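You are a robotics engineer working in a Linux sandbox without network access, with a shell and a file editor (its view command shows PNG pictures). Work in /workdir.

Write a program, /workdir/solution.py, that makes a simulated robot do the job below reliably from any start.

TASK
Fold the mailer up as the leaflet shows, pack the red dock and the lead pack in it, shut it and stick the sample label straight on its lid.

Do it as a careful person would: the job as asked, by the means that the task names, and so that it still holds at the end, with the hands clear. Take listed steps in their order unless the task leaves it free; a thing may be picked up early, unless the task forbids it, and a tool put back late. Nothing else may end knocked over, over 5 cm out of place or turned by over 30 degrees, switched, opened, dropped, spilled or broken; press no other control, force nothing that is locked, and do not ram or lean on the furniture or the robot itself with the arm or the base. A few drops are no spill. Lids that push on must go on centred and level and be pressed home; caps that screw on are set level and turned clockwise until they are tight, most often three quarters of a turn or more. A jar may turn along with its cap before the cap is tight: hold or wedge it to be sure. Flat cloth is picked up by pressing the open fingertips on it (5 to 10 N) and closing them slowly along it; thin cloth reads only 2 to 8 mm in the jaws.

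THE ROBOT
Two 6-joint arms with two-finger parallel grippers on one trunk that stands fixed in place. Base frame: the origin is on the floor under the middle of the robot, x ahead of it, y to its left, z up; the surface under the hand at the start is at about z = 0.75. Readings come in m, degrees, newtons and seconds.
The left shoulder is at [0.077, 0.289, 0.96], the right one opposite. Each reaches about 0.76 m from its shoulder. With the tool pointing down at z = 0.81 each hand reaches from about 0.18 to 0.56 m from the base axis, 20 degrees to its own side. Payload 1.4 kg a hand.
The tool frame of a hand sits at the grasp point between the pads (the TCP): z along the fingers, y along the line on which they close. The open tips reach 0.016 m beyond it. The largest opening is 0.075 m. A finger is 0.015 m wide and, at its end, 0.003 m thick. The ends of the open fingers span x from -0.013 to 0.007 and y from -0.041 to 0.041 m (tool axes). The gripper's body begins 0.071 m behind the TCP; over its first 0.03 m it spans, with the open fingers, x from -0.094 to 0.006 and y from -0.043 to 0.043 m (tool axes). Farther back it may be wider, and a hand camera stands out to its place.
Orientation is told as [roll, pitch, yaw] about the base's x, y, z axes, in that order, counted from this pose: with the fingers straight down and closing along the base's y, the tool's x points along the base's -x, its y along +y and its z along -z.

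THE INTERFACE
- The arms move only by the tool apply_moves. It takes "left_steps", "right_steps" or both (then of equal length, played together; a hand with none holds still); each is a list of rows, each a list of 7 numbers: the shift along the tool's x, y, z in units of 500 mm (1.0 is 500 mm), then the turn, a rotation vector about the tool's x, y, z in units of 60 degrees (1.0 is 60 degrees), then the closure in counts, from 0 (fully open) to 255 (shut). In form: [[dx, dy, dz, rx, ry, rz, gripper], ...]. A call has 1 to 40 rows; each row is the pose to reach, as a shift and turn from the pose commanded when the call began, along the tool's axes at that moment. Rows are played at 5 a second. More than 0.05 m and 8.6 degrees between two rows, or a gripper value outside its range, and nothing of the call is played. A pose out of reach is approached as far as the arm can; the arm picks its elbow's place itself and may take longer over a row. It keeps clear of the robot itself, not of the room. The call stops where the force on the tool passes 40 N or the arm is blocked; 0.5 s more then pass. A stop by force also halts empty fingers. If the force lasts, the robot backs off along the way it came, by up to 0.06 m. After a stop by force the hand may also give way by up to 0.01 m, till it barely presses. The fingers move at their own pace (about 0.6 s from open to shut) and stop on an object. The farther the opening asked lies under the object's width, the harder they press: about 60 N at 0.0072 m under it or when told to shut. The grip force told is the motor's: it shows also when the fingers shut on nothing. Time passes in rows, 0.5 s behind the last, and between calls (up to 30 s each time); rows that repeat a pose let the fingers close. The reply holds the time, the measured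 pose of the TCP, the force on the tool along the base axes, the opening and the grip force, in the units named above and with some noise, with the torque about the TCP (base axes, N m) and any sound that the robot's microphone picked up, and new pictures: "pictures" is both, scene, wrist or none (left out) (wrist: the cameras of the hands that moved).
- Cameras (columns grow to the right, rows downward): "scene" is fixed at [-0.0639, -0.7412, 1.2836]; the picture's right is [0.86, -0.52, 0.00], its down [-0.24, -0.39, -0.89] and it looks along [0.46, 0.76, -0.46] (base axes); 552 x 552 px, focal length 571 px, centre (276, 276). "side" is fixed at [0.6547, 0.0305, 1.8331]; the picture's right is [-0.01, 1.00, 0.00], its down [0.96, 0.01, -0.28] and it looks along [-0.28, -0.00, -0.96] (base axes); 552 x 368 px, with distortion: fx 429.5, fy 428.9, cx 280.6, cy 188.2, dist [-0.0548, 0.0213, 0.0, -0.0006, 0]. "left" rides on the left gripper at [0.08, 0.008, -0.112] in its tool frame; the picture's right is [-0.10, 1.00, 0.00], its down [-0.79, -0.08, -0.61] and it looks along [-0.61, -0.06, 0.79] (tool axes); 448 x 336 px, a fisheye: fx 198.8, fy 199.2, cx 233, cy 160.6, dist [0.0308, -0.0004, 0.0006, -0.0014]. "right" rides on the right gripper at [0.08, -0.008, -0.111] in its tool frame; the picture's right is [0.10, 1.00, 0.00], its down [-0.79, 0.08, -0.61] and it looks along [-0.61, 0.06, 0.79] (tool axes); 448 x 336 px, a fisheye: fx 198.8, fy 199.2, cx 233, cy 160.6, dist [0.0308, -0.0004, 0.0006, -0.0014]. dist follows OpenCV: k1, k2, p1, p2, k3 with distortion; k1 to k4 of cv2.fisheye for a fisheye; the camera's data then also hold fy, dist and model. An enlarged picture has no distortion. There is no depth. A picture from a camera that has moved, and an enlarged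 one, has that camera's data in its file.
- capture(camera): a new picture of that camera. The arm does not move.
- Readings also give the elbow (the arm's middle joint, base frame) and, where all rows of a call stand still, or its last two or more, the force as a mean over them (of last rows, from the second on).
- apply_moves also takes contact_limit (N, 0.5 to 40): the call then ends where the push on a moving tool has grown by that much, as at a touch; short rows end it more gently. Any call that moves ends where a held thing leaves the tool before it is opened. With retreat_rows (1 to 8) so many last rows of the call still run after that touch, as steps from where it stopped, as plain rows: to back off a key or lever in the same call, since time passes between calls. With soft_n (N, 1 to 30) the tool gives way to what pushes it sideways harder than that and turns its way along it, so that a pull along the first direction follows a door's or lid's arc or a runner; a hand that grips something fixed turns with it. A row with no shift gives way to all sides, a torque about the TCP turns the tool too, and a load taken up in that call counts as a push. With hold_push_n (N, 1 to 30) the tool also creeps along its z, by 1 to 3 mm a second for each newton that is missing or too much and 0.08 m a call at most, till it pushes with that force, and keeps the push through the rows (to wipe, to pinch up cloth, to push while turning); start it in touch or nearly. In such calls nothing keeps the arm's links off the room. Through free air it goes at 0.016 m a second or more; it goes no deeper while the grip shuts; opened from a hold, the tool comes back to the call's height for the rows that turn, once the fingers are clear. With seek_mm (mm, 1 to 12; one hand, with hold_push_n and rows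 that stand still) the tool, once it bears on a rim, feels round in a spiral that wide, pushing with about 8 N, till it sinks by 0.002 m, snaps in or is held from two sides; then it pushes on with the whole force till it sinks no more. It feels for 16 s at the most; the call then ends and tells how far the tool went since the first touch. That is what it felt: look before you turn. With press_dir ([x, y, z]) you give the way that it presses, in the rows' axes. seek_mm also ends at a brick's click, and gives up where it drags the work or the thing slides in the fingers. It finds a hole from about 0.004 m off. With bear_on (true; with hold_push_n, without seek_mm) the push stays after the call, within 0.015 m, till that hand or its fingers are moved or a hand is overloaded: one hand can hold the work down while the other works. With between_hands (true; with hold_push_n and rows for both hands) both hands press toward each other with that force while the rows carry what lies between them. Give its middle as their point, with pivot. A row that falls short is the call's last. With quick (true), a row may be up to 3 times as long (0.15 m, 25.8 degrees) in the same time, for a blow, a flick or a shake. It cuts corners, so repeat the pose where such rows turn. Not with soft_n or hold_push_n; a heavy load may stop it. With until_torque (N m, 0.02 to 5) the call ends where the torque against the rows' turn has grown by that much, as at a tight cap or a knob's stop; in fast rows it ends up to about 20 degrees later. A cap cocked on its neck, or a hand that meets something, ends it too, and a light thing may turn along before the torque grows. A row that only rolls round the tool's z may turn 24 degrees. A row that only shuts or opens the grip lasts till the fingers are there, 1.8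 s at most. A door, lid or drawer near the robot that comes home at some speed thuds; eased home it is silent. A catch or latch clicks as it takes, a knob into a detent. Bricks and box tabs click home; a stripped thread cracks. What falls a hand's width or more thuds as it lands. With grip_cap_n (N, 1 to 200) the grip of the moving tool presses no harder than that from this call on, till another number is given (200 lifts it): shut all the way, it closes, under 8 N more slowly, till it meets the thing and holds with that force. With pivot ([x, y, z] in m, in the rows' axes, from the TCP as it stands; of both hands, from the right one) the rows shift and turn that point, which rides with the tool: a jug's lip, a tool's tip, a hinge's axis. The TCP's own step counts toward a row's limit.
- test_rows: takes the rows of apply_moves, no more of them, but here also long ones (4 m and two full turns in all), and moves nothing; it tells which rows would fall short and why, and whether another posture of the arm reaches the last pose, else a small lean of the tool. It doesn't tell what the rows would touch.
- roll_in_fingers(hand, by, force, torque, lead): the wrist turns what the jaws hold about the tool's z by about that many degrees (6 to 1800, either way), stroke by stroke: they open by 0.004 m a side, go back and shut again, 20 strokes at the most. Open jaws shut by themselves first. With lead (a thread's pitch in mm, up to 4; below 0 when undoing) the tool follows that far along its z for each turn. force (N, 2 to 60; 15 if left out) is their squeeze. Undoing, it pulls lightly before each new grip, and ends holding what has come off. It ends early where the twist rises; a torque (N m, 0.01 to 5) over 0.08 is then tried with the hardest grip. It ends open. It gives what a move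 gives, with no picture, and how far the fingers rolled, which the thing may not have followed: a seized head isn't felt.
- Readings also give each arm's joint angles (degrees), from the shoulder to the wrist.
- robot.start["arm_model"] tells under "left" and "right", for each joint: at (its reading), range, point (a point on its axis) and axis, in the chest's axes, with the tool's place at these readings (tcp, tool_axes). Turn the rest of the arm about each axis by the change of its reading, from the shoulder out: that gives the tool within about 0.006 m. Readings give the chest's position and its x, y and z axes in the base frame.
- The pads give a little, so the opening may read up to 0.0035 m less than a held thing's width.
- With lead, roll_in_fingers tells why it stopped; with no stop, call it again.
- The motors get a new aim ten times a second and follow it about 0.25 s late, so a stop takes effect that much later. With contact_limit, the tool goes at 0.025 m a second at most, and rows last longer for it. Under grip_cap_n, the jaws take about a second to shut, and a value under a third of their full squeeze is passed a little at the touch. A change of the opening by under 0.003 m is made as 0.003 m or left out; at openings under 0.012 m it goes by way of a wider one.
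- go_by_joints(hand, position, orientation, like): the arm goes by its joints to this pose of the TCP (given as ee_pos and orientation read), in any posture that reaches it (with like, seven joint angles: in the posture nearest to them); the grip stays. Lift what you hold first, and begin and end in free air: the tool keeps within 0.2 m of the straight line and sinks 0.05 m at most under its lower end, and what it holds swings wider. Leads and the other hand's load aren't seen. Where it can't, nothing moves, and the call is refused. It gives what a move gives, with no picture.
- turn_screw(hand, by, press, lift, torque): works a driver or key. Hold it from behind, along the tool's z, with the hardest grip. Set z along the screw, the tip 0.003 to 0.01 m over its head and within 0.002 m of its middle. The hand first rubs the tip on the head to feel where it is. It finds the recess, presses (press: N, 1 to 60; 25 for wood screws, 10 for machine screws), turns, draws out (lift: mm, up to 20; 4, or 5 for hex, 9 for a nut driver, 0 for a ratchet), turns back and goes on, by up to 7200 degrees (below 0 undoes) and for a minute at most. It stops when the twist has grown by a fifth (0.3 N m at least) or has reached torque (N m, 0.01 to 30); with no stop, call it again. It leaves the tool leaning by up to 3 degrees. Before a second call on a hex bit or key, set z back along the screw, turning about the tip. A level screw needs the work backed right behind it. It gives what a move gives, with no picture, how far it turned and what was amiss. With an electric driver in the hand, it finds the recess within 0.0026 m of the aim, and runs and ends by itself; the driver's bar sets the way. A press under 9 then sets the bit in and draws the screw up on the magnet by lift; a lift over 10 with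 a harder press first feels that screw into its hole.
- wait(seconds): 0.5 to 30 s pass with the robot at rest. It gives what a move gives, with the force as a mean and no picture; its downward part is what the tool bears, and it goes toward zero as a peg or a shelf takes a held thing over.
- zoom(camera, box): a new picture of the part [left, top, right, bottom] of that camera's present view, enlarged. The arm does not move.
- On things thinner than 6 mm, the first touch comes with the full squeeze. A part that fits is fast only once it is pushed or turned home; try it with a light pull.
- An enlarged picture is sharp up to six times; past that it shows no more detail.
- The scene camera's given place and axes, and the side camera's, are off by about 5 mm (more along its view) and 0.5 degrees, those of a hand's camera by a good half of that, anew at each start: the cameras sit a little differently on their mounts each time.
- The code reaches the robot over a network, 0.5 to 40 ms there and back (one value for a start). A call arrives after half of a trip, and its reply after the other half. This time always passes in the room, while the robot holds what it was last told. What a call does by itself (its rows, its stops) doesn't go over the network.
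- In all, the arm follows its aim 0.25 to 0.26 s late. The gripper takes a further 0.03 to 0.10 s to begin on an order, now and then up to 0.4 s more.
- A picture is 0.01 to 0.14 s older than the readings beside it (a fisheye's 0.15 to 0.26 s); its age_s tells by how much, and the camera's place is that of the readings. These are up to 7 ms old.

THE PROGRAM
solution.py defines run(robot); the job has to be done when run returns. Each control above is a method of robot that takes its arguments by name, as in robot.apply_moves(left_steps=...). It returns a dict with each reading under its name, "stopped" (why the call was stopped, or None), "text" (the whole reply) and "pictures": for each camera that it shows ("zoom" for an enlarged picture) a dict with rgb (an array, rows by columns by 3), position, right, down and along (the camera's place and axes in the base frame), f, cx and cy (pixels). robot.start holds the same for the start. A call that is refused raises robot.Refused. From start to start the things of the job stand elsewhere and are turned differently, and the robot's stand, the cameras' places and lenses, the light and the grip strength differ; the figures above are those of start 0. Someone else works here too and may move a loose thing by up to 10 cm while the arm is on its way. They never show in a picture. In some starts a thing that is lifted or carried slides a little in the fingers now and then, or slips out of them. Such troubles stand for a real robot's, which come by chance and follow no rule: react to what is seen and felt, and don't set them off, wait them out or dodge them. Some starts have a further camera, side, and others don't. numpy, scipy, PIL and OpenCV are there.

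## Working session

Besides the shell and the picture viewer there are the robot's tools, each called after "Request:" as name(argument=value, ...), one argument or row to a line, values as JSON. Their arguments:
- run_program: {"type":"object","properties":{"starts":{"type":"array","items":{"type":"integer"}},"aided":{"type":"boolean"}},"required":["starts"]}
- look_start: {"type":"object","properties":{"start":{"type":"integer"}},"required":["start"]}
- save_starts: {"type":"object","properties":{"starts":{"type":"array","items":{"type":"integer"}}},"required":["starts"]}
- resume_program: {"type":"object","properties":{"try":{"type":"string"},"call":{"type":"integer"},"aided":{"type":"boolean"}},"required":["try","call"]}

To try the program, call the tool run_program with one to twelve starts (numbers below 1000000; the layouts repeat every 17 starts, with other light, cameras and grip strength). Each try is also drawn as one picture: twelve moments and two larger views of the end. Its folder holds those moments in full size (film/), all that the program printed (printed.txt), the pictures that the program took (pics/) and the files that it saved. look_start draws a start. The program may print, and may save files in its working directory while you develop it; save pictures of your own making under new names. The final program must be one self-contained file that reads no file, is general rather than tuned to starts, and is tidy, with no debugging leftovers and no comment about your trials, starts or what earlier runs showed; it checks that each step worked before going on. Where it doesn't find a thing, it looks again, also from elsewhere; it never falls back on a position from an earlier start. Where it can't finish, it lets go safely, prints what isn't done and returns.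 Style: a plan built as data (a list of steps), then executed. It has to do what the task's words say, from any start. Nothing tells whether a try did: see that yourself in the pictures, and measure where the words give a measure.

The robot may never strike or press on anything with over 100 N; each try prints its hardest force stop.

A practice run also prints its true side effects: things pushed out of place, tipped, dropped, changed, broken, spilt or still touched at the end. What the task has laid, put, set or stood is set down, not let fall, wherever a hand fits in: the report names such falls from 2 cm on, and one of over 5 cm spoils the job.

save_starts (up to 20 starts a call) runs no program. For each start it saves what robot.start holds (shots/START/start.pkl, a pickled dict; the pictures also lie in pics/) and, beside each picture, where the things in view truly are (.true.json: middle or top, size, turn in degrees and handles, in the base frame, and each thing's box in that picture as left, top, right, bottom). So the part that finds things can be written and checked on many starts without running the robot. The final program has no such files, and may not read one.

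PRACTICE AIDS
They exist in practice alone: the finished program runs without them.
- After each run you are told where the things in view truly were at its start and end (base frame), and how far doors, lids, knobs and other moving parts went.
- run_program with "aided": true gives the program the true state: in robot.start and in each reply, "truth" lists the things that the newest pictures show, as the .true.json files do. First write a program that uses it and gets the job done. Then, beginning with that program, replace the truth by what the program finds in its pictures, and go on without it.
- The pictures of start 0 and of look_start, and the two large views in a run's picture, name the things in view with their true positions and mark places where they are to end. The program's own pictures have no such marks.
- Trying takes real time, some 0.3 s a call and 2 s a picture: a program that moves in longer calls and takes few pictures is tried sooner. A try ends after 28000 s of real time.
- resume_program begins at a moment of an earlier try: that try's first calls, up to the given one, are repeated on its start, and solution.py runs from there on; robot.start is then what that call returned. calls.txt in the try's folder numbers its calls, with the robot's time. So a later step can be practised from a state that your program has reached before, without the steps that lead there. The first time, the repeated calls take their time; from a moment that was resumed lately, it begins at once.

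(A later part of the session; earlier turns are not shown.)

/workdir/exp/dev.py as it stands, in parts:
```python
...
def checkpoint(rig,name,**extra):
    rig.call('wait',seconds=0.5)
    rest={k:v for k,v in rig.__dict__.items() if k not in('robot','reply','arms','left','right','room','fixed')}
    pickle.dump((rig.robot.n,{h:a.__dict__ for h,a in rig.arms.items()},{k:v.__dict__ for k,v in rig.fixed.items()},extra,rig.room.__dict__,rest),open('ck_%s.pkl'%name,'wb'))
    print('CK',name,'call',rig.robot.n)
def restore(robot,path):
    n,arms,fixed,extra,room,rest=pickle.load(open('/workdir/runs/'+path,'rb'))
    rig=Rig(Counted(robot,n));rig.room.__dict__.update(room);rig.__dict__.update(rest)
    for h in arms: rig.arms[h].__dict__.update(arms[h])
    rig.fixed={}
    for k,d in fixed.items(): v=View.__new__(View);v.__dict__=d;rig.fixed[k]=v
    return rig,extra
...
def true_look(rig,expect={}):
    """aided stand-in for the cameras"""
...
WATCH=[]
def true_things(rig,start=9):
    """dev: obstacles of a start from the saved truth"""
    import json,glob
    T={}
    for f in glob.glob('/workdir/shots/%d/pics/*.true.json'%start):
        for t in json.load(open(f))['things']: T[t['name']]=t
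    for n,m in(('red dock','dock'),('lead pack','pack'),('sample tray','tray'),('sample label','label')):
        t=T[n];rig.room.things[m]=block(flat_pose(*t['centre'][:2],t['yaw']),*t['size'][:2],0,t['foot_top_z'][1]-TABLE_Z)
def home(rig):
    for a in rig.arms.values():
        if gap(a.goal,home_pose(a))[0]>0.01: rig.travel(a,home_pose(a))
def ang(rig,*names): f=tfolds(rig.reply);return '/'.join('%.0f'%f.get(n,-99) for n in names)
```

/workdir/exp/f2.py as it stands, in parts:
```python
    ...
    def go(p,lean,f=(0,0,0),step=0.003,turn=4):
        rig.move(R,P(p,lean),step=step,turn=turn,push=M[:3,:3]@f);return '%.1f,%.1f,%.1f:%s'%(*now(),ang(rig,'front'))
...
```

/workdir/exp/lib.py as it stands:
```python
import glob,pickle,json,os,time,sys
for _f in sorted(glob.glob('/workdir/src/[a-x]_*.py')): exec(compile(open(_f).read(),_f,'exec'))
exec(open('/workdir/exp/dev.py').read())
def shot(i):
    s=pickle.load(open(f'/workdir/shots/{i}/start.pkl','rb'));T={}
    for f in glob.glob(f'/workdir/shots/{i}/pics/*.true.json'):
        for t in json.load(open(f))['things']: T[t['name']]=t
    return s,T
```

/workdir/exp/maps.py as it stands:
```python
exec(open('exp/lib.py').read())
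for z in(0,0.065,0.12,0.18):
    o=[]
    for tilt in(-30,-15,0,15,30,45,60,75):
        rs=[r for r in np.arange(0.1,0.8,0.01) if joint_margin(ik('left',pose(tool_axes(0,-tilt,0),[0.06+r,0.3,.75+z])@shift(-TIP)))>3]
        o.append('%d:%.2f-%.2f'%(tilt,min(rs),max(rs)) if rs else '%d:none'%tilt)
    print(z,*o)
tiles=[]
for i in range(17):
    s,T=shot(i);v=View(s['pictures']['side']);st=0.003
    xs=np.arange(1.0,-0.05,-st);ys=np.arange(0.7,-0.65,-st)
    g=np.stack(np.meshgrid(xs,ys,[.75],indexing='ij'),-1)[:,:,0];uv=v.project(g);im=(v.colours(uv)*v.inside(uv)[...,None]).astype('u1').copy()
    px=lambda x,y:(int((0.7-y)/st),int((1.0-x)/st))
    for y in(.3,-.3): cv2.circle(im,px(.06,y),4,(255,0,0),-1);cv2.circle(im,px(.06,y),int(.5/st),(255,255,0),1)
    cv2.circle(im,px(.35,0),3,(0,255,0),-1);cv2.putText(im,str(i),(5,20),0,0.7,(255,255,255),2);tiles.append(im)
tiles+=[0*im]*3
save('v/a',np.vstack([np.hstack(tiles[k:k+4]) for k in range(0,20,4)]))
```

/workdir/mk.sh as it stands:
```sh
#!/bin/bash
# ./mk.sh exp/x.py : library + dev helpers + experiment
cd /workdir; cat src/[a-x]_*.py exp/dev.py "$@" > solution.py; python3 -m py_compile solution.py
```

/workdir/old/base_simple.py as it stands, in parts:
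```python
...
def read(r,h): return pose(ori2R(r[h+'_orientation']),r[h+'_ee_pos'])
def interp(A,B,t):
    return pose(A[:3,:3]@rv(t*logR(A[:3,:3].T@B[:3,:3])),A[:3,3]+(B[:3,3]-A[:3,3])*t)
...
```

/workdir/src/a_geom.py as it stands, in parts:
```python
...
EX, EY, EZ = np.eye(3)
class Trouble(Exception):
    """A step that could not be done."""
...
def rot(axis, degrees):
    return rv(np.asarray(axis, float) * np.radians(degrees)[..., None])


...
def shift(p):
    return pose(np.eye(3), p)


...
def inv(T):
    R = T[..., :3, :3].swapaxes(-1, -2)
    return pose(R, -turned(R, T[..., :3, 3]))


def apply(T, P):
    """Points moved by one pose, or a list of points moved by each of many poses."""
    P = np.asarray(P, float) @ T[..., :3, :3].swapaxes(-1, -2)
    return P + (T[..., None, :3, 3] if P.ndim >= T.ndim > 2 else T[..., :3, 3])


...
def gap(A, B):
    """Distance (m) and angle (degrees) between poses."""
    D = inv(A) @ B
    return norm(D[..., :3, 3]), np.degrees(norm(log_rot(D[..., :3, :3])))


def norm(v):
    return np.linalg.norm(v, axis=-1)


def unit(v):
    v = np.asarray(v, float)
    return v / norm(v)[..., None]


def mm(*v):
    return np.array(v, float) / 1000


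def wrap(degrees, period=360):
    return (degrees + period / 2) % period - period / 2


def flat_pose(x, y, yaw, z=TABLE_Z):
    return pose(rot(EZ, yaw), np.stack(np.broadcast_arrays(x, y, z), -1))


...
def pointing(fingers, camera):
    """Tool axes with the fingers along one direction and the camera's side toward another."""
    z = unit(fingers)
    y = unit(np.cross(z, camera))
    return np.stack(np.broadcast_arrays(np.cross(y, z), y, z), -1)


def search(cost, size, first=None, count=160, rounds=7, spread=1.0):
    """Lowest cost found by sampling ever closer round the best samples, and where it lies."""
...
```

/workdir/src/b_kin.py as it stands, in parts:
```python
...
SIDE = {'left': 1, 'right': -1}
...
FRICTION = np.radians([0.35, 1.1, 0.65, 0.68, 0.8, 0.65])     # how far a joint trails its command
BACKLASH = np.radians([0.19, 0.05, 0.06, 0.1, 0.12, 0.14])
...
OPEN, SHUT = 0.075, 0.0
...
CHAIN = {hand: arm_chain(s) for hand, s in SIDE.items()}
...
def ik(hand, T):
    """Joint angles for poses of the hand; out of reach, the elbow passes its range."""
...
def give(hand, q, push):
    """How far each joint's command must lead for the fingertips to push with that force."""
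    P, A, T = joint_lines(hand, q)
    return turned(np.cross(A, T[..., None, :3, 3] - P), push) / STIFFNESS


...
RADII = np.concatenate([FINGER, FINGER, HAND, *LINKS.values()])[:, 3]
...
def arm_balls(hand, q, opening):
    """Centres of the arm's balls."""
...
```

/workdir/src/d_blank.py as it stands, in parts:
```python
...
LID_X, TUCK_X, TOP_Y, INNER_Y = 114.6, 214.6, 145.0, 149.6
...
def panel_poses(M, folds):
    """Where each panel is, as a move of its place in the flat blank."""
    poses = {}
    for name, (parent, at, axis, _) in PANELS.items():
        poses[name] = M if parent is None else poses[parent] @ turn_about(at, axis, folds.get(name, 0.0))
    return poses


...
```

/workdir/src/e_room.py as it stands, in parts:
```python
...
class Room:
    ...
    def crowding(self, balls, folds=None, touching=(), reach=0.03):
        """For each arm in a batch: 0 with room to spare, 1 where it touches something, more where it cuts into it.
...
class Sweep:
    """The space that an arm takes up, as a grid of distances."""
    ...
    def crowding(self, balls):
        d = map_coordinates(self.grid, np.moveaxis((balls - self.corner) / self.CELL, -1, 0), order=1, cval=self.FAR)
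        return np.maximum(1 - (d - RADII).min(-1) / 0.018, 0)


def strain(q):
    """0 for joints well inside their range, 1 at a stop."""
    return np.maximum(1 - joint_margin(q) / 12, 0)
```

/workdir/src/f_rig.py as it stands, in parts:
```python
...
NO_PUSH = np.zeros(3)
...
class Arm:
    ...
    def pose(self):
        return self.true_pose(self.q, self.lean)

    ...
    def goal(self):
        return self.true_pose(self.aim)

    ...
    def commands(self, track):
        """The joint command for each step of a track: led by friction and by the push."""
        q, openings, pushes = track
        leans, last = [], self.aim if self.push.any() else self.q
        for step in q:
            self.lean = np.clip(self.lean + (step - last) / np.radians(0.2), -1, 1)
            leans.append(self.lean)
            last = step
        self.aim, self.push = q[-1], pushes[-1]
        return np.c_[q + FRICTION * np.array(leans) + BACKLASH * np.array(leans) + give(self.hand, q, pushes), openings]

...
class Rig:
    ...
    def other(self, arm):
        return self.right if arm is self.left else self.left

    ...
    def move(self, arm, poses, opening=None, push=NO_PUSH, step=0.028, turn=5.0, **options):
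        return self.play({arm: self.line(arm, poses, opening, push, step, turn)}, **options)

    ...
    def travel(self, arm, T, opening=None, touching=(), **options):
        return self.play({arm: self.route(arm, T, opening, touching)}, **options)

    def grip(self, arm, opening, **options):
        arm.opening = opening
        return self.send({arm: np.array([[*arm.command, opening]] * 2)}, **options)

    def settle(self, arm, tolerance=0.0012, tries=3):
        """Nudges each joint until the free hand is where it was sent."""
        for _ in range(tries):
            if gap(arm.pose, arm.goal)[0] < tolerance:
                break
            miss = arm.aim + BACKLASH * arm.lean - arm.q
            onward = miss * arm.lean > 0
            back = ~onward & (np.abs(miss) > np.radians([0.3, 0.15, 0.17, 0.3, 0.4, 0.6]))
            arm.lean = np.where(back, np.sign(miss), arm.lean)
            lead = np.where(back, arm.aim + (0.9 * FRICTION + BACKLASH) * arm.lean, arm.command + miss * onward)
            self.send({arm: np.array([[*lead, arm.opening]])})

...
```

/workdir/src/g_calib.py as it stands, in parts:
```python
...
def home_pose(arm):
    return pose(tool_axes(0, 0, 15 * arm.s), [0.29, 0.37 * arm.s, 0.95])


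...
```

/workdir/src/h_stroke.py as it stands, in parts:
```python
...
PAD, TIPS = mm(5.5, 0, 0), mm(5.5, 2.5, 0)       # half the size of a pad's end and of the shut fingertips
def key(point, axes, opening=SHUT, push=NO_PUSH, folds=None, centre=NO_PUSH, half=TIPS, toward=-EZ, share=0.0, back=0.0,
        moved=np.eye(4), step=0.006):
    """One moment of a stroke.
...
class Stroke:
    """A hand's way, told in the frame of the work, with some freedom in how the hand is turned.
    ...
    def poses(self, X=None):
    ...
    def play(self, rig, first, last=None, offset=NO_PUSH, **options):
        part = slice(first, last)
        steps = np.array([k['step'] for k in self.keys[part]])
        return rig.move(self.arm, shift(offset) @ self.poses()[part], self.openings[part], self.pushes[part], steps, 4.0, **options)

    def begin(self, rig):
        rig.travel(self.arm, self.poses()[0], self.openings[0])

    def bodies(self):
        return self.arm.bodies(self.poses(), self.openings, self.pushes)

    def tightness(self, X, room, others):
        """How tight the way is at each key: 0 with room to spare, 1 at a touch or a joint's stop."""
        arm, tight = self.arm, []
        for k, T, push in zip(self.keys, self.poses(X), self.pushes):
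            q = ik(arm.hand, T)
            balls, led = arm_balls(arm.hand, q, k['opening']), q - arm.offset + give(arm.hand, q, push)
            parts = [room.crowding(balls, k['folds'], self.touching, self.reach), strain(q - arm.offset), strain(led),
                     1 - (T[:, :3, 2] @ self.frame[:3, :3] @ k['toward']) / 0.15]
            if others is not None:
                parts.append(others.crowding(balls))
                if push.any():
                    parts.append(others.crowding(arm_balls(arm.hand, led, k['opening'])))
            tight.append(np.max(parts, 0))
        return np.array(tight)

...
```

Request:
resume_program(
  try="027_start9",
  call=47,
  aided=true,
)

```text
start 9: the program ran to its end; ended at 164 s after 69 calls; force stops 0; side effects: sample box is still touched; picture: runs/029_start9/film.png
truly, at the start (base frame, m): mailer middle [0.413, 0.03, 0.751], turned -87.0 degrees; red dock middle [0.404, -0.253, 0.779], turned 143.0 degrees; mailer inside top [0.417, 0.03, 0.752], turned -87.0 degrees; lead pack middle [0.344, -0.325, 0.765], turned 137.0 degrees; sample label middle [0.396, 0.39, 0.825], turned -60.0 degrees; mailer right inner wall middle [0.423, -0.15, 0.751], turned to -0.1 degrees (shut 90.0, open 0.0); sample tray middle [0.375, -0.288, 0.757], turned 140.0 degrees; mailer right wall top middle [0.421, -0.117, 0.751], turned to -0.1 degrees (shut 90.0, open 0.0); mailer right front ear middle [0.337, -0.075, 0.751], turned to 0.0 degrees (shut 90.0, open 0.0); mailer right outer wall middle [0.419, -0.083, 0.751], turned to 0.1 degrees (shut 90.0, open 0.0); mailer left front ear middle [0.327, 0.127, 0.751], turned to 0.0 degrees (shut 90.0, open 0.0); mailer front wall middle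 [0.331, 0.026, 0.751], turned to 0.0 degrees (shut 90.0, open 0.0); mailer right back ear middle [0.5, -0.066, 0.751], turned to -0.0 degrees (shut 90.0, open 0.0); mailer left outer wall middle [0.407, 0.143, 0.751], turned to 0.0 degrees (shut 90.0, open 0.0); mailer left wall top middle [0.406, 0.177, 0.751], turned to -0.0 degrees (shut 90.0, open 0.0); mailer left inner wall middle [0.404, 0.211, 0.751], turned to -0.0 degrees (shut 90.0, open 0.0)
truly, at the end (base frame, m): mailer middle [0.396, 0.046, 0.751], turned -86.0 degrees; red dock middle [0.4, -0.252, 0.778], turned 145.0 degrees; mailer inside top [0.4, 0.047, 0.752], turned -86.0 degrees; lead pack middle [0.342, -0.325, 0.764], turned 139.0 degrees; sample label middle [0.396, 0.39, 0.825], turned -60.0 degrees; mailer front wall middle [0.313, 0.041, 0.751], turned to 0.4 degrees (shut 90.0, open 0.0); mailer back wall middle [0.479, 0.052, 0.751], turned to 0.0 degrees (shut 90.0, open 0.0); mailer right front ear middle [0.322, -0.06, 0.751], turned to 0.1 degrees (shut 90.0, open 0.0); mailer left outer wall middle [0.388, 0.159, 0.751], turned to 0.0 degrees (shut 90.0, open 0.0); mailer left back ear middle [0.47, 0.152, 0.751], turned to 0.0 degrees (shut 90.0, open 0.0); mailer left front ear middle [0.308, 0.141, 0.751], turned to 0.0 degrees (shut 90.0, open 0.0); mailer left wall top middle [0.386, 0.193, 0.751], turned to -0.0 degrees (shut 90.0, open 0.0); mailer right outer wall middle [0.404, -0.066, 0.751], turned to 0.0 degrees (shut 90.0, open 0.0); mailer right back ear middle [0.484, -0.049, 0.751], turned to 0.0 degrees (shut 90.0, open 0.0); mailer lid middle [0.56, 0.058, 0.751], turned to -0.0 degrees (shut 90.0, open 0.0); mailer left inner wall middle [0.383, 0.227, 0.751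], turned to -0.0 degrees (shut 90.0, open 0.0)
truly, parts that move: mailer right inner wall turns from 90 (shut) to 0 (open) degrees: -0.1 at the start, -0.1 to -0 on the way, -0 at the end; mailer right wall top turns from 90 (shut) to 0 (open) degrees: -0.1 at the start, -0.1 to -0 on the way, -0 at the end; mailer right front ear turns from 90 (shut) to 0 (open) degrees: 0 at the start, 0 to 0.1 on the way, 0.1 at the end; mailer right outer wall turns from 90 (shut) to 0 (open) degrees: 0.1 at the start, 0 to 0.1 on the way, 0 at the end; mailer left front ear turns from 90 (shut) to 0 (open) degrees: 0 at the start, 0 to 0.1 on the way, 0 at the end; mailer front wall turns from 90 (shut) to 0 (open) degrees: 0 at the start, 0 to 12.3 on the way, 0.4 at the end; mailer right back ear turns from 90 (shut) to 0 (open) degrees: -0 at the start, -0 to -0 on the way, 0 at the end; mailer left outer wall turns from 90 (shut) to 0 (open) degrees: 0 at the start, 0 to 0 on the way, 0 at the end
   shove [0.39 0.06] 0.2020544115659672 ([0.396, 0.046, 0.751], 4.0, 0)
   shove [0.389 0.062] 0.302611709687941 ([0.396, 0.046, 0.751], 4.0, 0)
   shove [0.383 0.073] 0.31138658316862383 ([0.395, 0.046, 0.751], 4.0, 0)
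    M [400.  45.] 3.8
CK moved call 58
7 5 45 -114.0,-28.7,2.4:0 -113.3,-28.8,6.1:3 -113.4,-30.5,8.9:3 -114.9,-29.9,8.4:2 -115.3,-27.5,6.9:1
7 9 30 -113.8,-27.9,2.4:1 -112.6,-27.8,9.7:8 -111.7,-29.7,11.8:8 -113.6,-29.3,11.6:8 -115.1,-29.0,5.8:3
5 5 45 -114.8,-30.5,2.3:0 -114.0,-30.6,4.8:2 -111.0,-31.4,10.4:8 -110.9,-30.2,10.4:9 -110.9,-30.9,6.9:6
7 3 45 -113.7,-28.5,2.4:0 -113.0,-28.9,6.4:4 -104.9,-29.6,10.8:12 -106.2,-28.3,10.9:12 -107.3,-29.0,6.9:9
7 9 45 -113.9,-30.0,2.4:0 -113.0,-30.0,9.1:6 -94.0,-28.0,27.5:0 -102.6,-28.3,21.8:0 -102.4,-29.5,13.3:0
0 ([0.396, 0.046, 0.751], 4.0, 0)
```

```bash
cd /workdir
cat > /tmp/t.py <<'E'
exec(open('exp/lib.py').read())
for i in range(17):
    s,T=shot(i);m=T['mailer'];M=flat_pose(*m['centre'][:2],m['yaw']+90);I=inv(M)
    r=lambda n:(apply(I,T[n]['centre'])[:2]*1e3).round().astype(int).tolist()+[int(wrap(T[n]['yaw']-m['yaw']-90))]
    print(i,m['centre'][:2],int(m['yaw']+90),'d %.2f %.2f'%tuple(norm(M[:2,3]-[.06,y]) for y in(.3,-.3)),'tray',r('sample tray'),'label',r('sample label'),T['sample tray']['centre'][:2],T['sample label']['centre'][:2])
E
python3 /tmp/t.py; python3 exp/maps.py 2>/dev/null | head -0; sed -i '/^for z in/,/^    print(z/d' exp/maps.py; python3 exp/maps.py
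```

```text
0 [0.377, 0.041] -16 d 0.41 0.47 tray [1, -334, -93] label [9, 293, -54] [0.286, -0.28] [0.466, 0.32]
1 [0.475, 0.033] -56 d 0.49 0.53 tray [243, -267, 140] label [-240, 265, -82] [0.39, -0.318] [0.56, 0.38]
2 [0.443, -0.197] 17 d 0.63 0.40 tray [-166, -204, 14] label [210, 339, -126] [0.344, -0.441] [0.545, 0.189]Traceback (most recent call last):
  File "/tmp/t.py", line 5, in <module>
    print(i,m['centre'][:2],int(m['yaw']+90),'d %.2f %.2f'%tuple(norm(M[:2,3]-[.06,y]) for y in(.3,-.3)),'tray',r('sample tray'),'label',r('sample label'),T['sample tray']['centre'][:2],T['sample label']['centre'][:2])
                                                                                                                ~^^^^^^^^^^^^^^^
  File "/tmp/t.py", line 4, in <lambda>
    r=lambda n:(apply(I,T[n]['centre'])[:2]*1e3).round().astype(int).tolist()+[int(wrap(T[n]['yaw']-m['yaw']-90))]
                        ~^^^
KeyError: 'sample tray'
```

View /workdir/v/a.png

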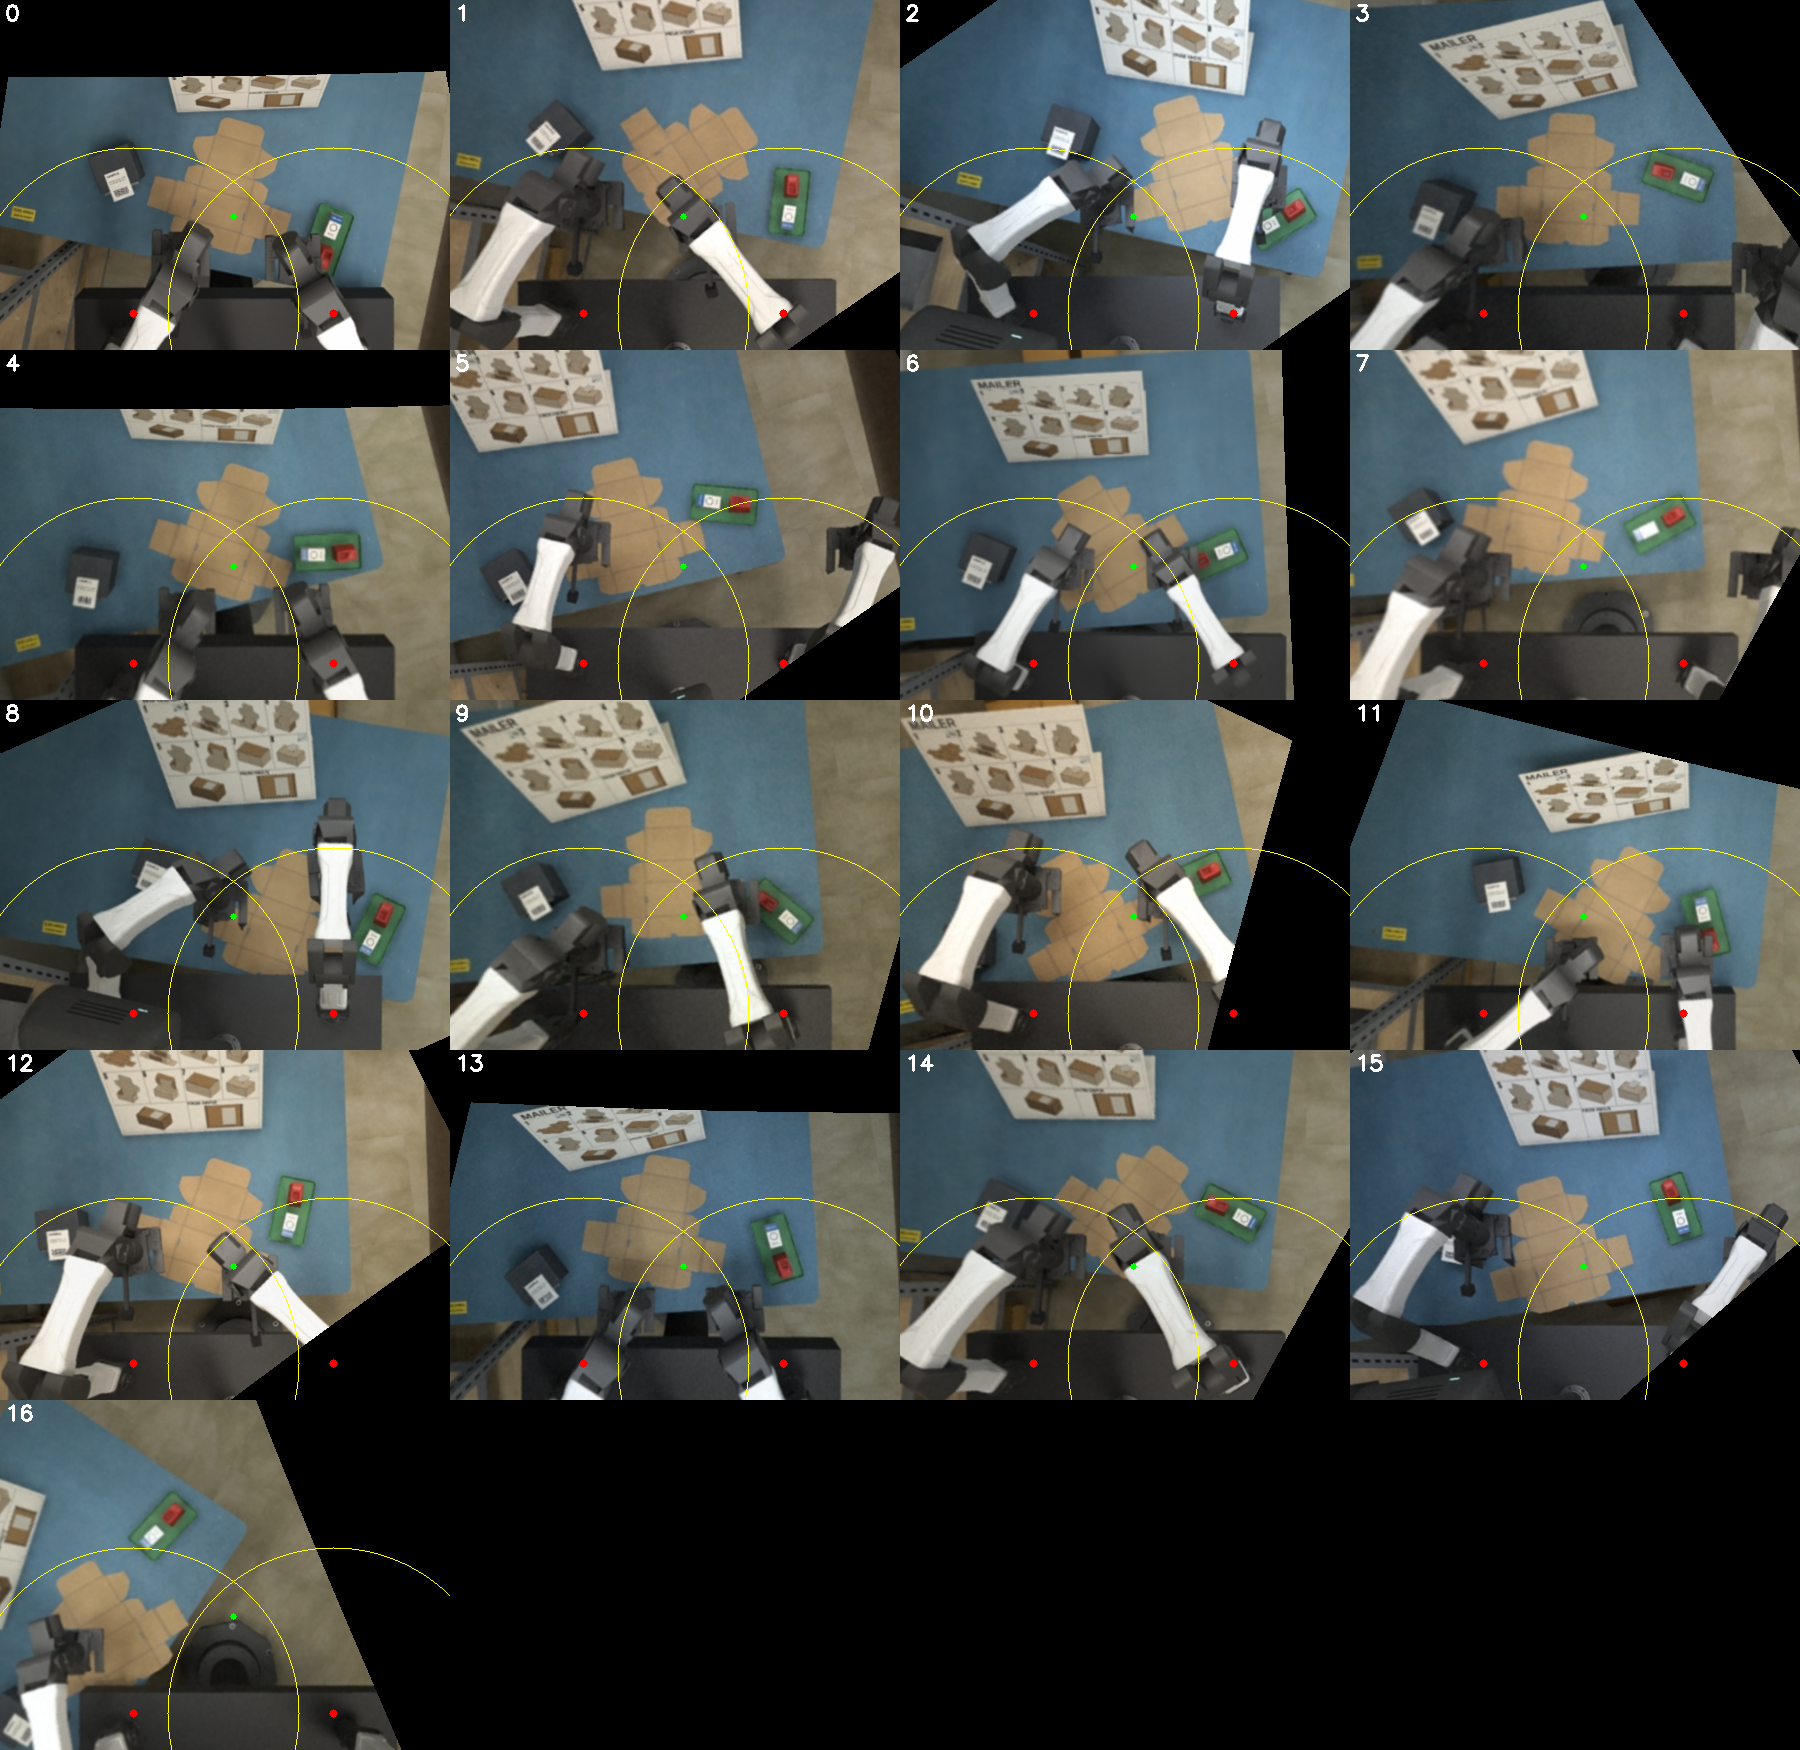

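```bash
cd /workdir
python3 - <<'E'
p='src/h_stroke.py';s=open(p).read()
i=s.index('    def tightness');
s=s[:i]+'''    def tightness(self, X, room, others, weight=1.0):
        """How tight the way is at each key: 0 with room to spare, 1 at a touch or a joint's stop."""
        arm, tight = self.arm, []
        for k, T, push in zip(self.keys, self.poses(X), self.pushes):
            q = ik(arm.hand, T)
            balls, led = arm_balls(arm.hand, q, k['opening']), q - arm.offset + give(arm.hand, q, push)
            leading = T[:, :3, 2] @ (self.frame @ k['moved'])[:3, :3] @ k['toward']
            parts = [room.crowding(balls, k['folds'], self.touching, self.reach), strain(q - arm.offset), strain(led), 1 - leading / 0.15]
            if others is not None:
                parts.append(weight * others.crowding(balls))
                if push.any():
                    parts.append(weight * others.crowding(arm_balls(arm.hand, led, k['opening'])))
            tight.append(np.max(parts, 0))
        return np.array(tight)

    def choose(self, room, others=None, weight=1.0, spread=1.0):
        """Picks the free turns that leave the most room; others is the other arm's sweep."""
        def cost(X):
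            tight = self.tightness(X, room, others, weight) ** 2
            return tight.max(0) + 0.3 * tight.mean(0) + 0.03 * (X ** 2).sum(1)
        self.cost, self.x = search(cost, self.size, self.x, count=40, rounds=5, spread=spread)
        self.tight = self.tightness(self.x[None], room, others).max()
        return self


def best_of(strokes, room, others=None):
    return min((s.choose(room, others) for s in strokes), key=lambda s: s.cost)


def plan_pair(room, strokes, holds):
    """The best stroke of one hand together with a hold of the other."""
    best = (np.inf, None, None)
    for stroke in sorted((s.choose(room) for s in strokes), key=lambda s: s.cost):
        if stroke.cost > min(best[0] - 0.05, 1.5):
            break
        hold = holds(stroke).choose(room)
        for weight in (0.2, 0.5, 1.0):
            hold.choose(room, Sweep(stroke.bodies()), weight, 0.7)
            stroke.choose(room, Sweep(hold.bodies()), weight, 0.7)
            if hold.tight < 0.3:
                break
        hold.tight = hold.tightness(hold.x[None], room, Sweep(stroke.bodies())).max()
        best = min(best, (stroke.cost + hold.cost, stroke, hold), key=lambda b: b[0])
    _, stroke, hold = best
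    if stroke: print('   plan', stroke.arm.hand, round(stroke.tight, 2), stroke.x.round(1), round(hold.tight, 2), hold.x.round(1))  # DEV
    if stroke is None or max(stroke.tight, hold.tight) > 0.9:
        raise Trouble('there is no room for both hands')
    return stroke, hold

'''
open(p,'w').write(s)
p='src/f_rig.py';s=open(p).read()
s=s.replace("lead = np.where(back, arm.aim + (0.9 * FRICTION + BACKLASH) * arm.lean, arm.command + miss * onward)","lead = arm.command + miss * (onward | back) + back * (1.5 * FRICTION + 2 * BACKLASH) * arm.lean")
s=s.replace("Nudges each joint until the free hand is where it was sent.","Nudges each joint until the hand is where it was sent.")
s=s.replace("np.c_[q + FRICTION * np.array(leans) + BACKLASH * np.array(leans) +","np.c_[q + (0.85 * FRICTION + BACKLASH) * np.array(leans) +")
open(p,'w').write(s)
E
cat > src/i_fold.py <<'E'
# ---------------------------------------------------------------- folding
HOLD_N, SCOOP_GAP = 16.0, 0.05
ANY_WAY = [(25, 0, 0), (0, 25, 0), (0, 0, 55)]


def panel_pose(room, panel, folds=None):
    return panel_poses(np.eye(4), {**room.folds, **(folds or {})})[panel]


def at_ease(arm, frame, point, lean=0.45):
    """Axes, in that frame, of a hand that points down and away from its shoulder."""
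    outward = unit((apply(frame, point) - CHAIN[arm.hand][0][0]) * [1, 1, 0]) @ frame[:3, :3]
    return pointing(lean * outward - EZ, -outward)


def landing(**tips):
    return [key(back=0.07, **tips), key(back=0.008, step=0.014, **tips), key(push=-1.5 * EZ, step=0.002, **tips)]


def holding(rig, centre=(0, 0), play=(12, 20)):
    """The other hand's shut fingertips press the flat card on the bench during a stroke."""
    def hold(stroke):
        arm, point, states = rig.other(stroke.arm), mm(*centre, 1.6), [k['folds'] for k in stroke.keys if k['folds']]
        axes = at_ease(arm, rig.room.M, point)
        keys = landing(point=point, axes=axes)
        keys += [key(point, axes, push=-HOLD_N * EZ, folds=folds) for folds in [{}] + states[::-1][:6:2] + states[-2:-1]]
        return Stroke(arm, rig.room.M, keys, (ANY_WAY, ()), ('bench',), [mm(play[0], 0, 0), mm(0, play[1], 0)])
    return hold


def take_hold(rig, stroke, hold):
    """Brings the holding hand down and the working hand to the beginning of its stroke."""
    rig.clear_way(stroke.arm, hold.bodies())
    hold.begin(rig)
    hold.play(rig, 1, 4)
    stroke.begin(rig)


def let_go(rig, hold):
    rig.move(hold.arm, hold.poses()[[2, 1, 0]], push=[-1.5 * EZ, NO_PUSH, NO_PUSH], step=0.015)


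def scooping(arm, room, panel, edge, inward, moments, touching, slide=()):
    """One pad meets a panel's edge and carries it up, with the other finger over the card.

    A moment gives the folds, how far the edge has climbed the pad, and the push along the card and across it."""
    along, foot, strokes = np.cross(EZ, inward), edge * [1, 1, 0], []
    start = apply(panel_pose(room, panel), foot)
    gained = np.clip(start[2], 0, 0.01)
    start, down = start - gained * EZ, (-2.0 if start[2] < 0.012 else 0.0) * EZ
    for s in (1, -1):
        axes = pointing(np.tan(np.radians(4)) * inward - EZ, s * along)
        pad = dict(axes=axes, opening=SCOOP_GAP, centre=-np.sign(axes[:, 1] @ inward) * SCOOP_GAP / 2 * EY, half=PAD)
        keys = [key(start - 0.007 * inward, back=0.045, **pad), key(start - 0.007 * inward + 0.007 * EZ, step=0.012, **pad),
                key(start - 0.007 * inward, push=down, step=0.002, **pad), key(start, push=moments[0][2] * inward + down, step=0.003, **pad)]
        for n, (folds, climb, push, lift) in enumerate(moments):
            T = panel_pose(room, panel, folds)
            point, share = apply(T, foot) - max(climb / 1000, gained) * EZ, np.clip(2 * T[:3, 2] @ inward - 0.8, 0, 1)
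            keys.append(key(point, push=T[:3, :3] @ (push * inward + lift * EZ), folds=folds, share=share, **pad))
        relaxed = {name: max(0, angle - 27) for name, angle in folds.items()}
        point = apply(panel_pose(room, panel, relaxed), foot) - 0.012 * inward
        keys += [key(point - 0.008 * EZ, share=share, folds=relaxed, **pad), key(point, share=share, back=0.03, folds=relaxed, step=0.014, **pad)]
        strokes.append(Stroke(arm, room.M, keys, ([15 * inward], [20 * inward, 12 * along, 8 * EZ]), ('bench',) + touching, slide, 0.04))
    return strokes


def scoop(rig, strokes, holds):
    """Plays a scoop as far as the pad keeps the edge."""
    stroke, hold = plan_pair(rig.room, strokes, holds)
    arm, last = stroke.arm, len(stroke.keys) - 2
    take_hold(rig, stroke, hold)
    stroke.play(rig, 1, 2)
    rig.settle(arm)
    stroke.play(rig, 2, 4)
    offset = np.clip(arm.pose[:3, 3] - arm.goal[:3, 3], -0.005, 0.005)
    print('   offset', (offset @ rig.room.M[:3, :3] * 1e3).round(1))  # DEV
    for k in range(4, last, STRIDE):
        stroke.play(rig, k, min(k + STRIDE, last), offset)
        print('    ', k, ((arm.pose[:3, 3] - arm.goal[:3, 3]) @ rig.room.M[:3, :3] * 1e3).round(), ang(rig, *WATCH))  # DEV
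        if gap(arm.pose, arm.goal)[0] > 0.02:
            rig.move(arm, arm.goal)
            rig.move(arm, shift(0.05 * EZ) @ arm.goal)
            break
    else:
        rig.settle(arm, 0.0015)
        print('    end', ((arm.pose[:3, 3] - arm.goal[:3, 3]) @ rig.room.M[:3, :3] * 1e3).round(), ang(rig, *WATCH))  # DEV
        stroke.play(rig, last, None, offset)
    let_go(rig, hold)


STRIDE = 2


def arc(panel, rest, peak, lift):
    """The moments of a scoop about a single crease."""
    firm = 6.5 if rest < 4 else 4.0
    angles = [a for a in (6, 14, 25, 40, 56, 72, 90, 105) if rest + 4 < a < peak - 6] + [peak]
    return [({panel: a}, np.interp(a, [45, 90], [0, 10]), np.interp(a, [40, 75], [firm, 0]), lift * min(1, (a - rest) / 26)) for a in angles]


def raise_front(rig, peak=112):
    room = rig.room
    moments = arc('front', room.folds.get('front', 0), peak, 2.8)
    strokes = [stroke for arm in rig.arms.values()
               for stroke in scooping(arm, room, 'front', mm(-LID_X, arm.s * 36, 0), EX, moments, ('front',), [mm(0, 8, 0)])]
    scoop(rig, strokes, holding(rig, (12, 0)))


def lift_wing(rig, side, peak=65):
    room, wing, s = rig.room, 'wing ' + side, SIDE[side]
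    moments = arc(wing, room.folds.get(wing, 0), peak, 1.7)
    scoop(rig, scooping(rig.arms[side], room, wing, mm(174, s * 128.1, 0), -s * EY, moments, (wing,), [mm(3, 0, 0)]), holding(rig, (155, -s * 15), (12, 20)))


def pinching(arm, room, panel, point, inward, moments, touching, turns=(0,), slide=()):
    """The pads take a panel by its faces, from its edge, and lead it through the moments (folds, push)."""
    strokes = []
    for s in (1, -1):
        for turn in turns:
            fingers = rot(EZ, turn) @ inward
            pads = dict(point=point, axes=pointing(fingers, s * np.cross(EZ, fingers)), half=NO_PUSH, toward=inward)
            keys = [key(opening=0.026, back=back, moved=panel_pose(room, panel), step=0.008, **pads) for back in (0.06, 0.0)]
            keys += [key(folds=folds, push=push, moved=panel_pose(room, panel, folds), **pads) for folds, push in moments]
            keys += [key(opening=0.026, back=back, folds=moments[-1][0], moved=keys[-1]['moved'], step=0.01, **pads) for back in (0.0, 0.06)]
            strokes.append(Stroke(arm, room.M, keys, ([15 * EZ], ()), touching, slide, 0.06))
    return strokes


def raise_back(rig, side, peak=118, lid=-58):
    room, wing, s, arm = rig.room, 'wing ' + side, SIDE[side], rig.arms[side]
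    w = room.folds[wing]
    moments = [({'back': a, 'lid': b, wing: w}, push * rot(-EY, a) @ EZ) for a, b, push in [
        (8, 0, 0.6), (25, 0, 2), (50, 0, 2.4), (72, -5, 3), (95, -30, 5), (peak, lid, 5.3), (peak - 29, lid + 27, 0)]]
    strokes = pinching(arm, room, wing, mm(168, s * 92, 0.8), -s * EY, moments, (wing,), (-25 * s, 10 * s))
    stroke, hold = plan_pair(room, strokes, holding(rig, (-5, 0), (8, 20)))
    take_hold(rig, stroke, hold)
    stroke.play(rig, 1, 2)
    rig.settle(arm)
    rig.grip(arm, SHUT)
    print('   grip', arm.width, ang(rig, *WATCH))  # DEV
    for k in range(2, 9):
        stroke.play(rig, k, k + 1)
        print('    ', k, ((arm.pose[:3, 3] - arm.goal[:3, 3]) @ rig.room.M[:3, :3] * 1e3).round(), ang(rig, *WATCH))  # DEV
        if k == 7:
            rig.settle(arm, 0.0015)
            print('    ', k, ((arm.pose[:3, 3] - arm.goal[:3, 3]) @ rig.room.M[:3, :3] * 1e3).round(), ang(rig, *WATCH))  # DEV
    rig.grip(arm, 0.026)
    stroke.play(rig, 10)
    let_go(rig, hold)


E
python3 - <<'E'
p='/workdir/src/f_rig.py';s=open(p).read()
s=s.replace('''    def grip(self''','''    def clear_way(self, arm, bodies):
        """Sends the arm home if it stands where the other one is to go."""
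        if Sweep(bodies).crowding(arm.bodies()).max() > 0:
            self.travel(arm, home_pose(arm))

    def grip(self''')
open(p,'w').write(s)
E
cat > exp/f3.py <<'E'
def run(robot):
    rig,X=restore(robot,'029_start9/ck_moved.pkl');true_things(rig);F=rig.room.folds
    WATCH[:]=['front']
    for k in range(4):
        raise_front(rig);home(rig);true_look(rig,{'front':[8,85][k>0]})
        if F['front']>60: break
    checkpoint(rig,'front')
    WATCH[:]=['wing left','lid','back']
    for k in range(4):
        lift_wing(rig,'left');home(rig);true_look(rig,{'wing left':[8,38][k>0]})
        if F['wing left']>25: break
    checkpoint(rig,'wing')
    raise_back(rig,'left');home(rig);true_look(rig,{'back':88,'lid':-30})
    checkpoint(rig,'back')
E
./mk.sh exp/f3.py; time python3 dry.py 029_start9/ck_moved.pkl 10000 | grep -v '^    \|offset'
```

```text
2. -1.] -99/-99/-99
   plan left 0.18 [0.8 0.2 0.1 0.  0.1] 0.23 [ 0.5 -0.5  0.3  0.  -0.3]
CK wing call 130

  File "solution.py", line 1163, in run
  File "solution.py", line 1059, in raise_back
  File "solution.py", line 922, in plan_pair
sol.Trouble: there is no room for both hands

real	0m6.260s
user	0m11.573s
sys	0m0.117s
```

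```bash
cd /workdir && cat >> exp/dev.py <<'E'
def why(st,room,others=None):
    """dev: tightness per key and kind"""
    arm=st.arm;print('why',arm.hand,st.x.round(1))
    for n,(k,T,push) in enumerate(zip(st.keys,st.poses(st.x[None]),st.pushes)):
        q=ik(arm.hand,T);b=arm_balls(arm.hand,q,k['opening']);led=q-arm.offset+give(arm.hand,q,push)
        c=room.crowding(b,k['folds'],st.touching,st.reach)[0];w=''
        if c>0.4:
            bb=np.repeat(b,len(RADII),0);bb[~np.eye(len(RADII),dtype=bool)]=[0.4,0,2];cc=room.crowding(bb,k['folds'],st.touching,st.reach);j=cc.argmax();w='ball%d@%s'%(j,(apply(inv(room.M),b[0,j])*1e3).round())
        s=max(strain(q-arm.offset)[0],strain(led)[0]);o=others.crowding(b)[0] if others else 0
        if max(c,s,o)>0.4: print('  key',n,'room %.1f %s strain %.1f %s other %.1f'%(c,w,s,np.degrees(q[0]).round() if s>0.4 else '',o))
E
cat > /tmp/t.py <<'E'
exec(open('exp/lib.py').read())
s,T=shot(9)
class R: start=s;Refused=0
rig,X=restore(R,'029_start9/ck_moved.pkl');true_things(rig);rig.room.folds={'front':85,'wing left':38}
def plan_pair(room,strokes,holds):
    for st in strokes: st.choose(room);print(st.cost);why(st,room)
    raise SystemExit
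raise_back(rig,'left')
E
python3 /tmp/t.py
```

```text
28.27880090603894
why left [-0.]
  key 0 room 0.0  strain 4.7 [ -4. 103. -15. 129.  44. 152.] other 0.0
  key 1 room 1.1 ball19@[133. 101.   4.] strain 4.3 [  1. 100.  -2. 115.  42. 157.] other 0.0
  key 2 room 0.0  strain 4.3 [  1.  91.  11. 103.  42. 158.] other 0.0
  key 3 room 0.0  strain 4.4 [  2.  57.  71.  59.  44. 159.] other 0.0
  key 4 room 0.0  strain 4.5 [  3.  33. 111.  17.  46. 160.] other 0.0
  key 5 room 0.0  strain 4.6 [  4.  22. 134. -12.  49. 161.] other 0.0
  key 6 room 0.0  strain 4.6 [  5.  18. 139. -11.  49. 161.] other 0.0
  key 7 room 0.0  strain 4.7 [  5.  16. 140.  -7.  49. 162.] other 0.0
  key 8 room 0.0  strain 4.6 [  4.  21. 130.   2.  48. 161.] other 0.0
  key 9 room 0.0  strain 4.6 [  4.  21. 130.   2.  48. 161.] other 0.0
  key 10 room 0.0  strain 3.8 [ -4.  12. 129.  18.  45. 152.] other 0.0
24.352094613852405
why left [0.7]
  key 0 room 0.0  strain 3.8 [  -0.   39.  121.  -14.   44. -152.] other 0.0
  key 1 room 1.8 ball23@[164.  98.   3.] strain 3.2 [   6.   49.  115.  -22.   48. -145.] other 0.0
  key 2 room 0.1  strain 3.3 [   6.   47.  121.  -34.   49. -146.] other 0.0
  key 3 room 0.1  strain 3.6 [   7.   49.  131.  -60.   52. -148.] other 0.0
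  key 4 room 0.4  strain 4.0 [   9.   60.  137. -100.   55. -154.] other 0.0
  key 5 room 1.1 ball44@[-11. 150.  25.] strain 4.4 [  10.   72.  136. -124.   56. -159.] other 0.0
  key 6 room 1.8 ball51@[-47. 125.  49.] strain 4.4 [  11.   71.  143. -128.   57. -158.] other 0.0
  key 7 room 1.8 ball15@[-49. 121.  38.] strain 4.3 [  13.   72.  148. -130.   59. -157.] other 0.0
  key 8 room 1.1 ball51@[-42. 125.  61.] strain 4.2 [  11.   65.  145. -118.   57. -156.] other 0.0
  key 9 room 1.1 ball51@[-42. 125.  61.] strain 4.2 [  11.   65.  145. -118.   57. -156.] other 0.0
  key 10 room 0.6 ball58@[-180.  263.   81.] strain 4.4 [   2.   70.  154. -132.   48. -156.] other 0.0
2.2933179166738693
why left [2.5]
  key 0 room 0.0  strain 1.0 [-4. 82. 23. 74. 38.  0.] other 0.0
  key 1 room 1.4 ball0@[165.  99.   3.] strain 0.1  other 0.0
2.1220096530925177
why left [-0.7]
  key 0 room 0.0  strain 0.8 [-4. 81. 26. 72. 38.  0.] other 0.0
  key 1 room 1.4 ball0@[165.  99.   3.] strain 0.0  other 0.0
```

```bash
cd /workdir && python3 - <<'E'
p='/workdir/src/i_fold.py';s=open(p).read()
s=s.replace("peak=65","peak=76").replace("0.026","0.024").replace("mm(168, s * 92, 0.8)","mm(170, s * 102, 0.8)")
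s=s.replace('''wing: w}, push * rot(-EY, a) @ EZ) for a, b, push in [
        (8, 0, 0.6), (25, 0, 2), (50, 0, 2.4), (72, -5, 3), (95, -30, 5), (peak, lid, 5.3), (peak - 29, lid + 27, 0)]]''','''wing: c}, push * rot(-EY, a) @ EZ) for a, b, c, push in [
        (8, 0, w, 0.6), (25, 0, w - 10, 2), (50, 0, 15, 2.4), (72, -5, 0, 3), (95, -30, 0, 5), (peak, lid, 0, 5.3), (peak - 29, lid + 27, 22, 0)]]''')
open(p,'w').write(s)
E
sed -i 's/\[8,38\]/[8,48]/' exp/f3.py; sed -i "s/'wing left':38/'wing left':48/" /tmp/t.py; python3 /tmp/t.py | tail -8; ./mk.sh exp/f3.py; time python3 dry.py 029_start9/ck_moved.pkl 100000 | grep -v '^    \|offset'
```

```text
  key 7 room 0.2  strain 1.8 [  -5.   61.   79.   93.    2. -113.] other 0.0
5.3494183135011495
why left [-0.8]
  key 0 room 0.0  strain 2.2 [-1. 85.  9. 86. 48.  2.] other 0.0
  key 1 room 0.0  strain 1.9 [ 3. 89. 12. 75. 48.  8.] other 0.0
  key 5 room 0.0  strain 2.2 [  -5.   66.   64.   97.    2. -113.] other 0.0
  key 6 room 0.0  strain 2.0 [  -5.   61.   73.   94.    2. -114.] other 0.0
  key 7 room 0.2  strain 1.8 [  -5.   61.   79.   93.    2. -113.] other 0.0
 [1. 2. 0.] -99/-99/-99
   plan left 0.41 [ 0.7  0.3 -0.1  0.1 -0.3] 0.36 [ 0.5 -0.5  0.1 -0.2 -0.2]
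CK wing call 130

  File "solution.py", line 1173, in run
  File "solution.py", line 1059, in raise_back
  File "solution.py", line 922, in plan_pair
sol.Trouble: there is no room for both hands

real	0m6.088s
user	0m11.521s
sys	0m0.104s
```

```bash
cd /workdir && python3 - <<'E'
p='/workdir/src/i_fold.py';s=open(p).read()
s=s.replace('''(8, 0, w, 0.6), (25, 0, w - 10, 2), (50, 0, 15, 2.4), (72, -5, 0, 3), (95, -30, 0, 5), (peak, lid, 0, 5.3), (peak - 29, lid + 27, 22, 0)]]''',
'''(8, 0, w, 0.6), (25, -5, w, 2.5), (50, -25, w, 5), (75, -48, w, 5), (98, -70, w, 5), (peak, lid, w, 5.3), (peak - 29, lid + 28, w, 0)]]''').replace("lid=-58","lid=-88").replace("(-25 * s, 10 * s)","(25 * s,)").replace("holding(rig, (-5, 0), (8, 20))","holding(rig, (-2, 0), (4, 20))")
open(p,'w').write(s)
E
python3 /tmp/t.py | tail -8; ./mk.sh exp/f3.py; time python3 dry.py 029_start9/ck_moved.pkl 100000 | grep -v '^    \|offset'
```

```text
  key 5 room 0.7 ball44@[-28. 114.  65.] strain 3.2 [  20.   51.  147.  -96.   82. -144.] other 0.0
  key 6 room 1.9 ball44@[-53. 114.  65.] strain 3.2 [  22.   52.  152. -103.   85. -144.] other 0.0
  key 7 room 1.9 ball48@[-60. 111.  60.] strain 3.2 [  24.   58.  154. -113.   87. -144.] other 0.0
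  key 8 room 1.6 ball44@[-43. 114.  64.] strain 3.2 [  21.   53.  150. -102.   84. -145.] other 0.0
  key 9 room 1.6 ball44@[-43. 114.  64.] strain 3.2 [  21.   53.  150. -102.   84. -145.] other 0.0
  key 10 room 1.8 ball58@[-200.  225.  131.] strain 3.2 [  19.   55.  163. -118.   82. -145.] other 0.0
0.0
why left [0.]
dry ok, t=181    plan right 0.09 [ 0.5  0.4 -0.2 -0.1  0.1] 0.0 [-1.3  1.5  0.  -0.2  0.4]
   plan left 0.0 [-0.2 -0.4 -0.2 -0.   0. ] 0.0 [ 1.4  1.5 -0.   0.6 -0.4]
CK front call 91
   plan left 0.0 [ 0.8  0.2 -0.2 -0.1 -0.2] 0.04 [ 0.5  0.1 -0.5  0.2 -0.4]
   plan left 0.41 [ 0.7  0.3 -0.1  0.1 -0.3] 0.36 [ 0.5 -0.5  0.1 -0.2 -0.2]
CK wing call 130
   plan left 0.0 [0.] 0.0 [0. 0. 0. 0. 0.]
   grip 0.0 -99/-99/-99
CK back call 152

real	0m6.414s
user	0m12.090s
sys	0m0.072s
```

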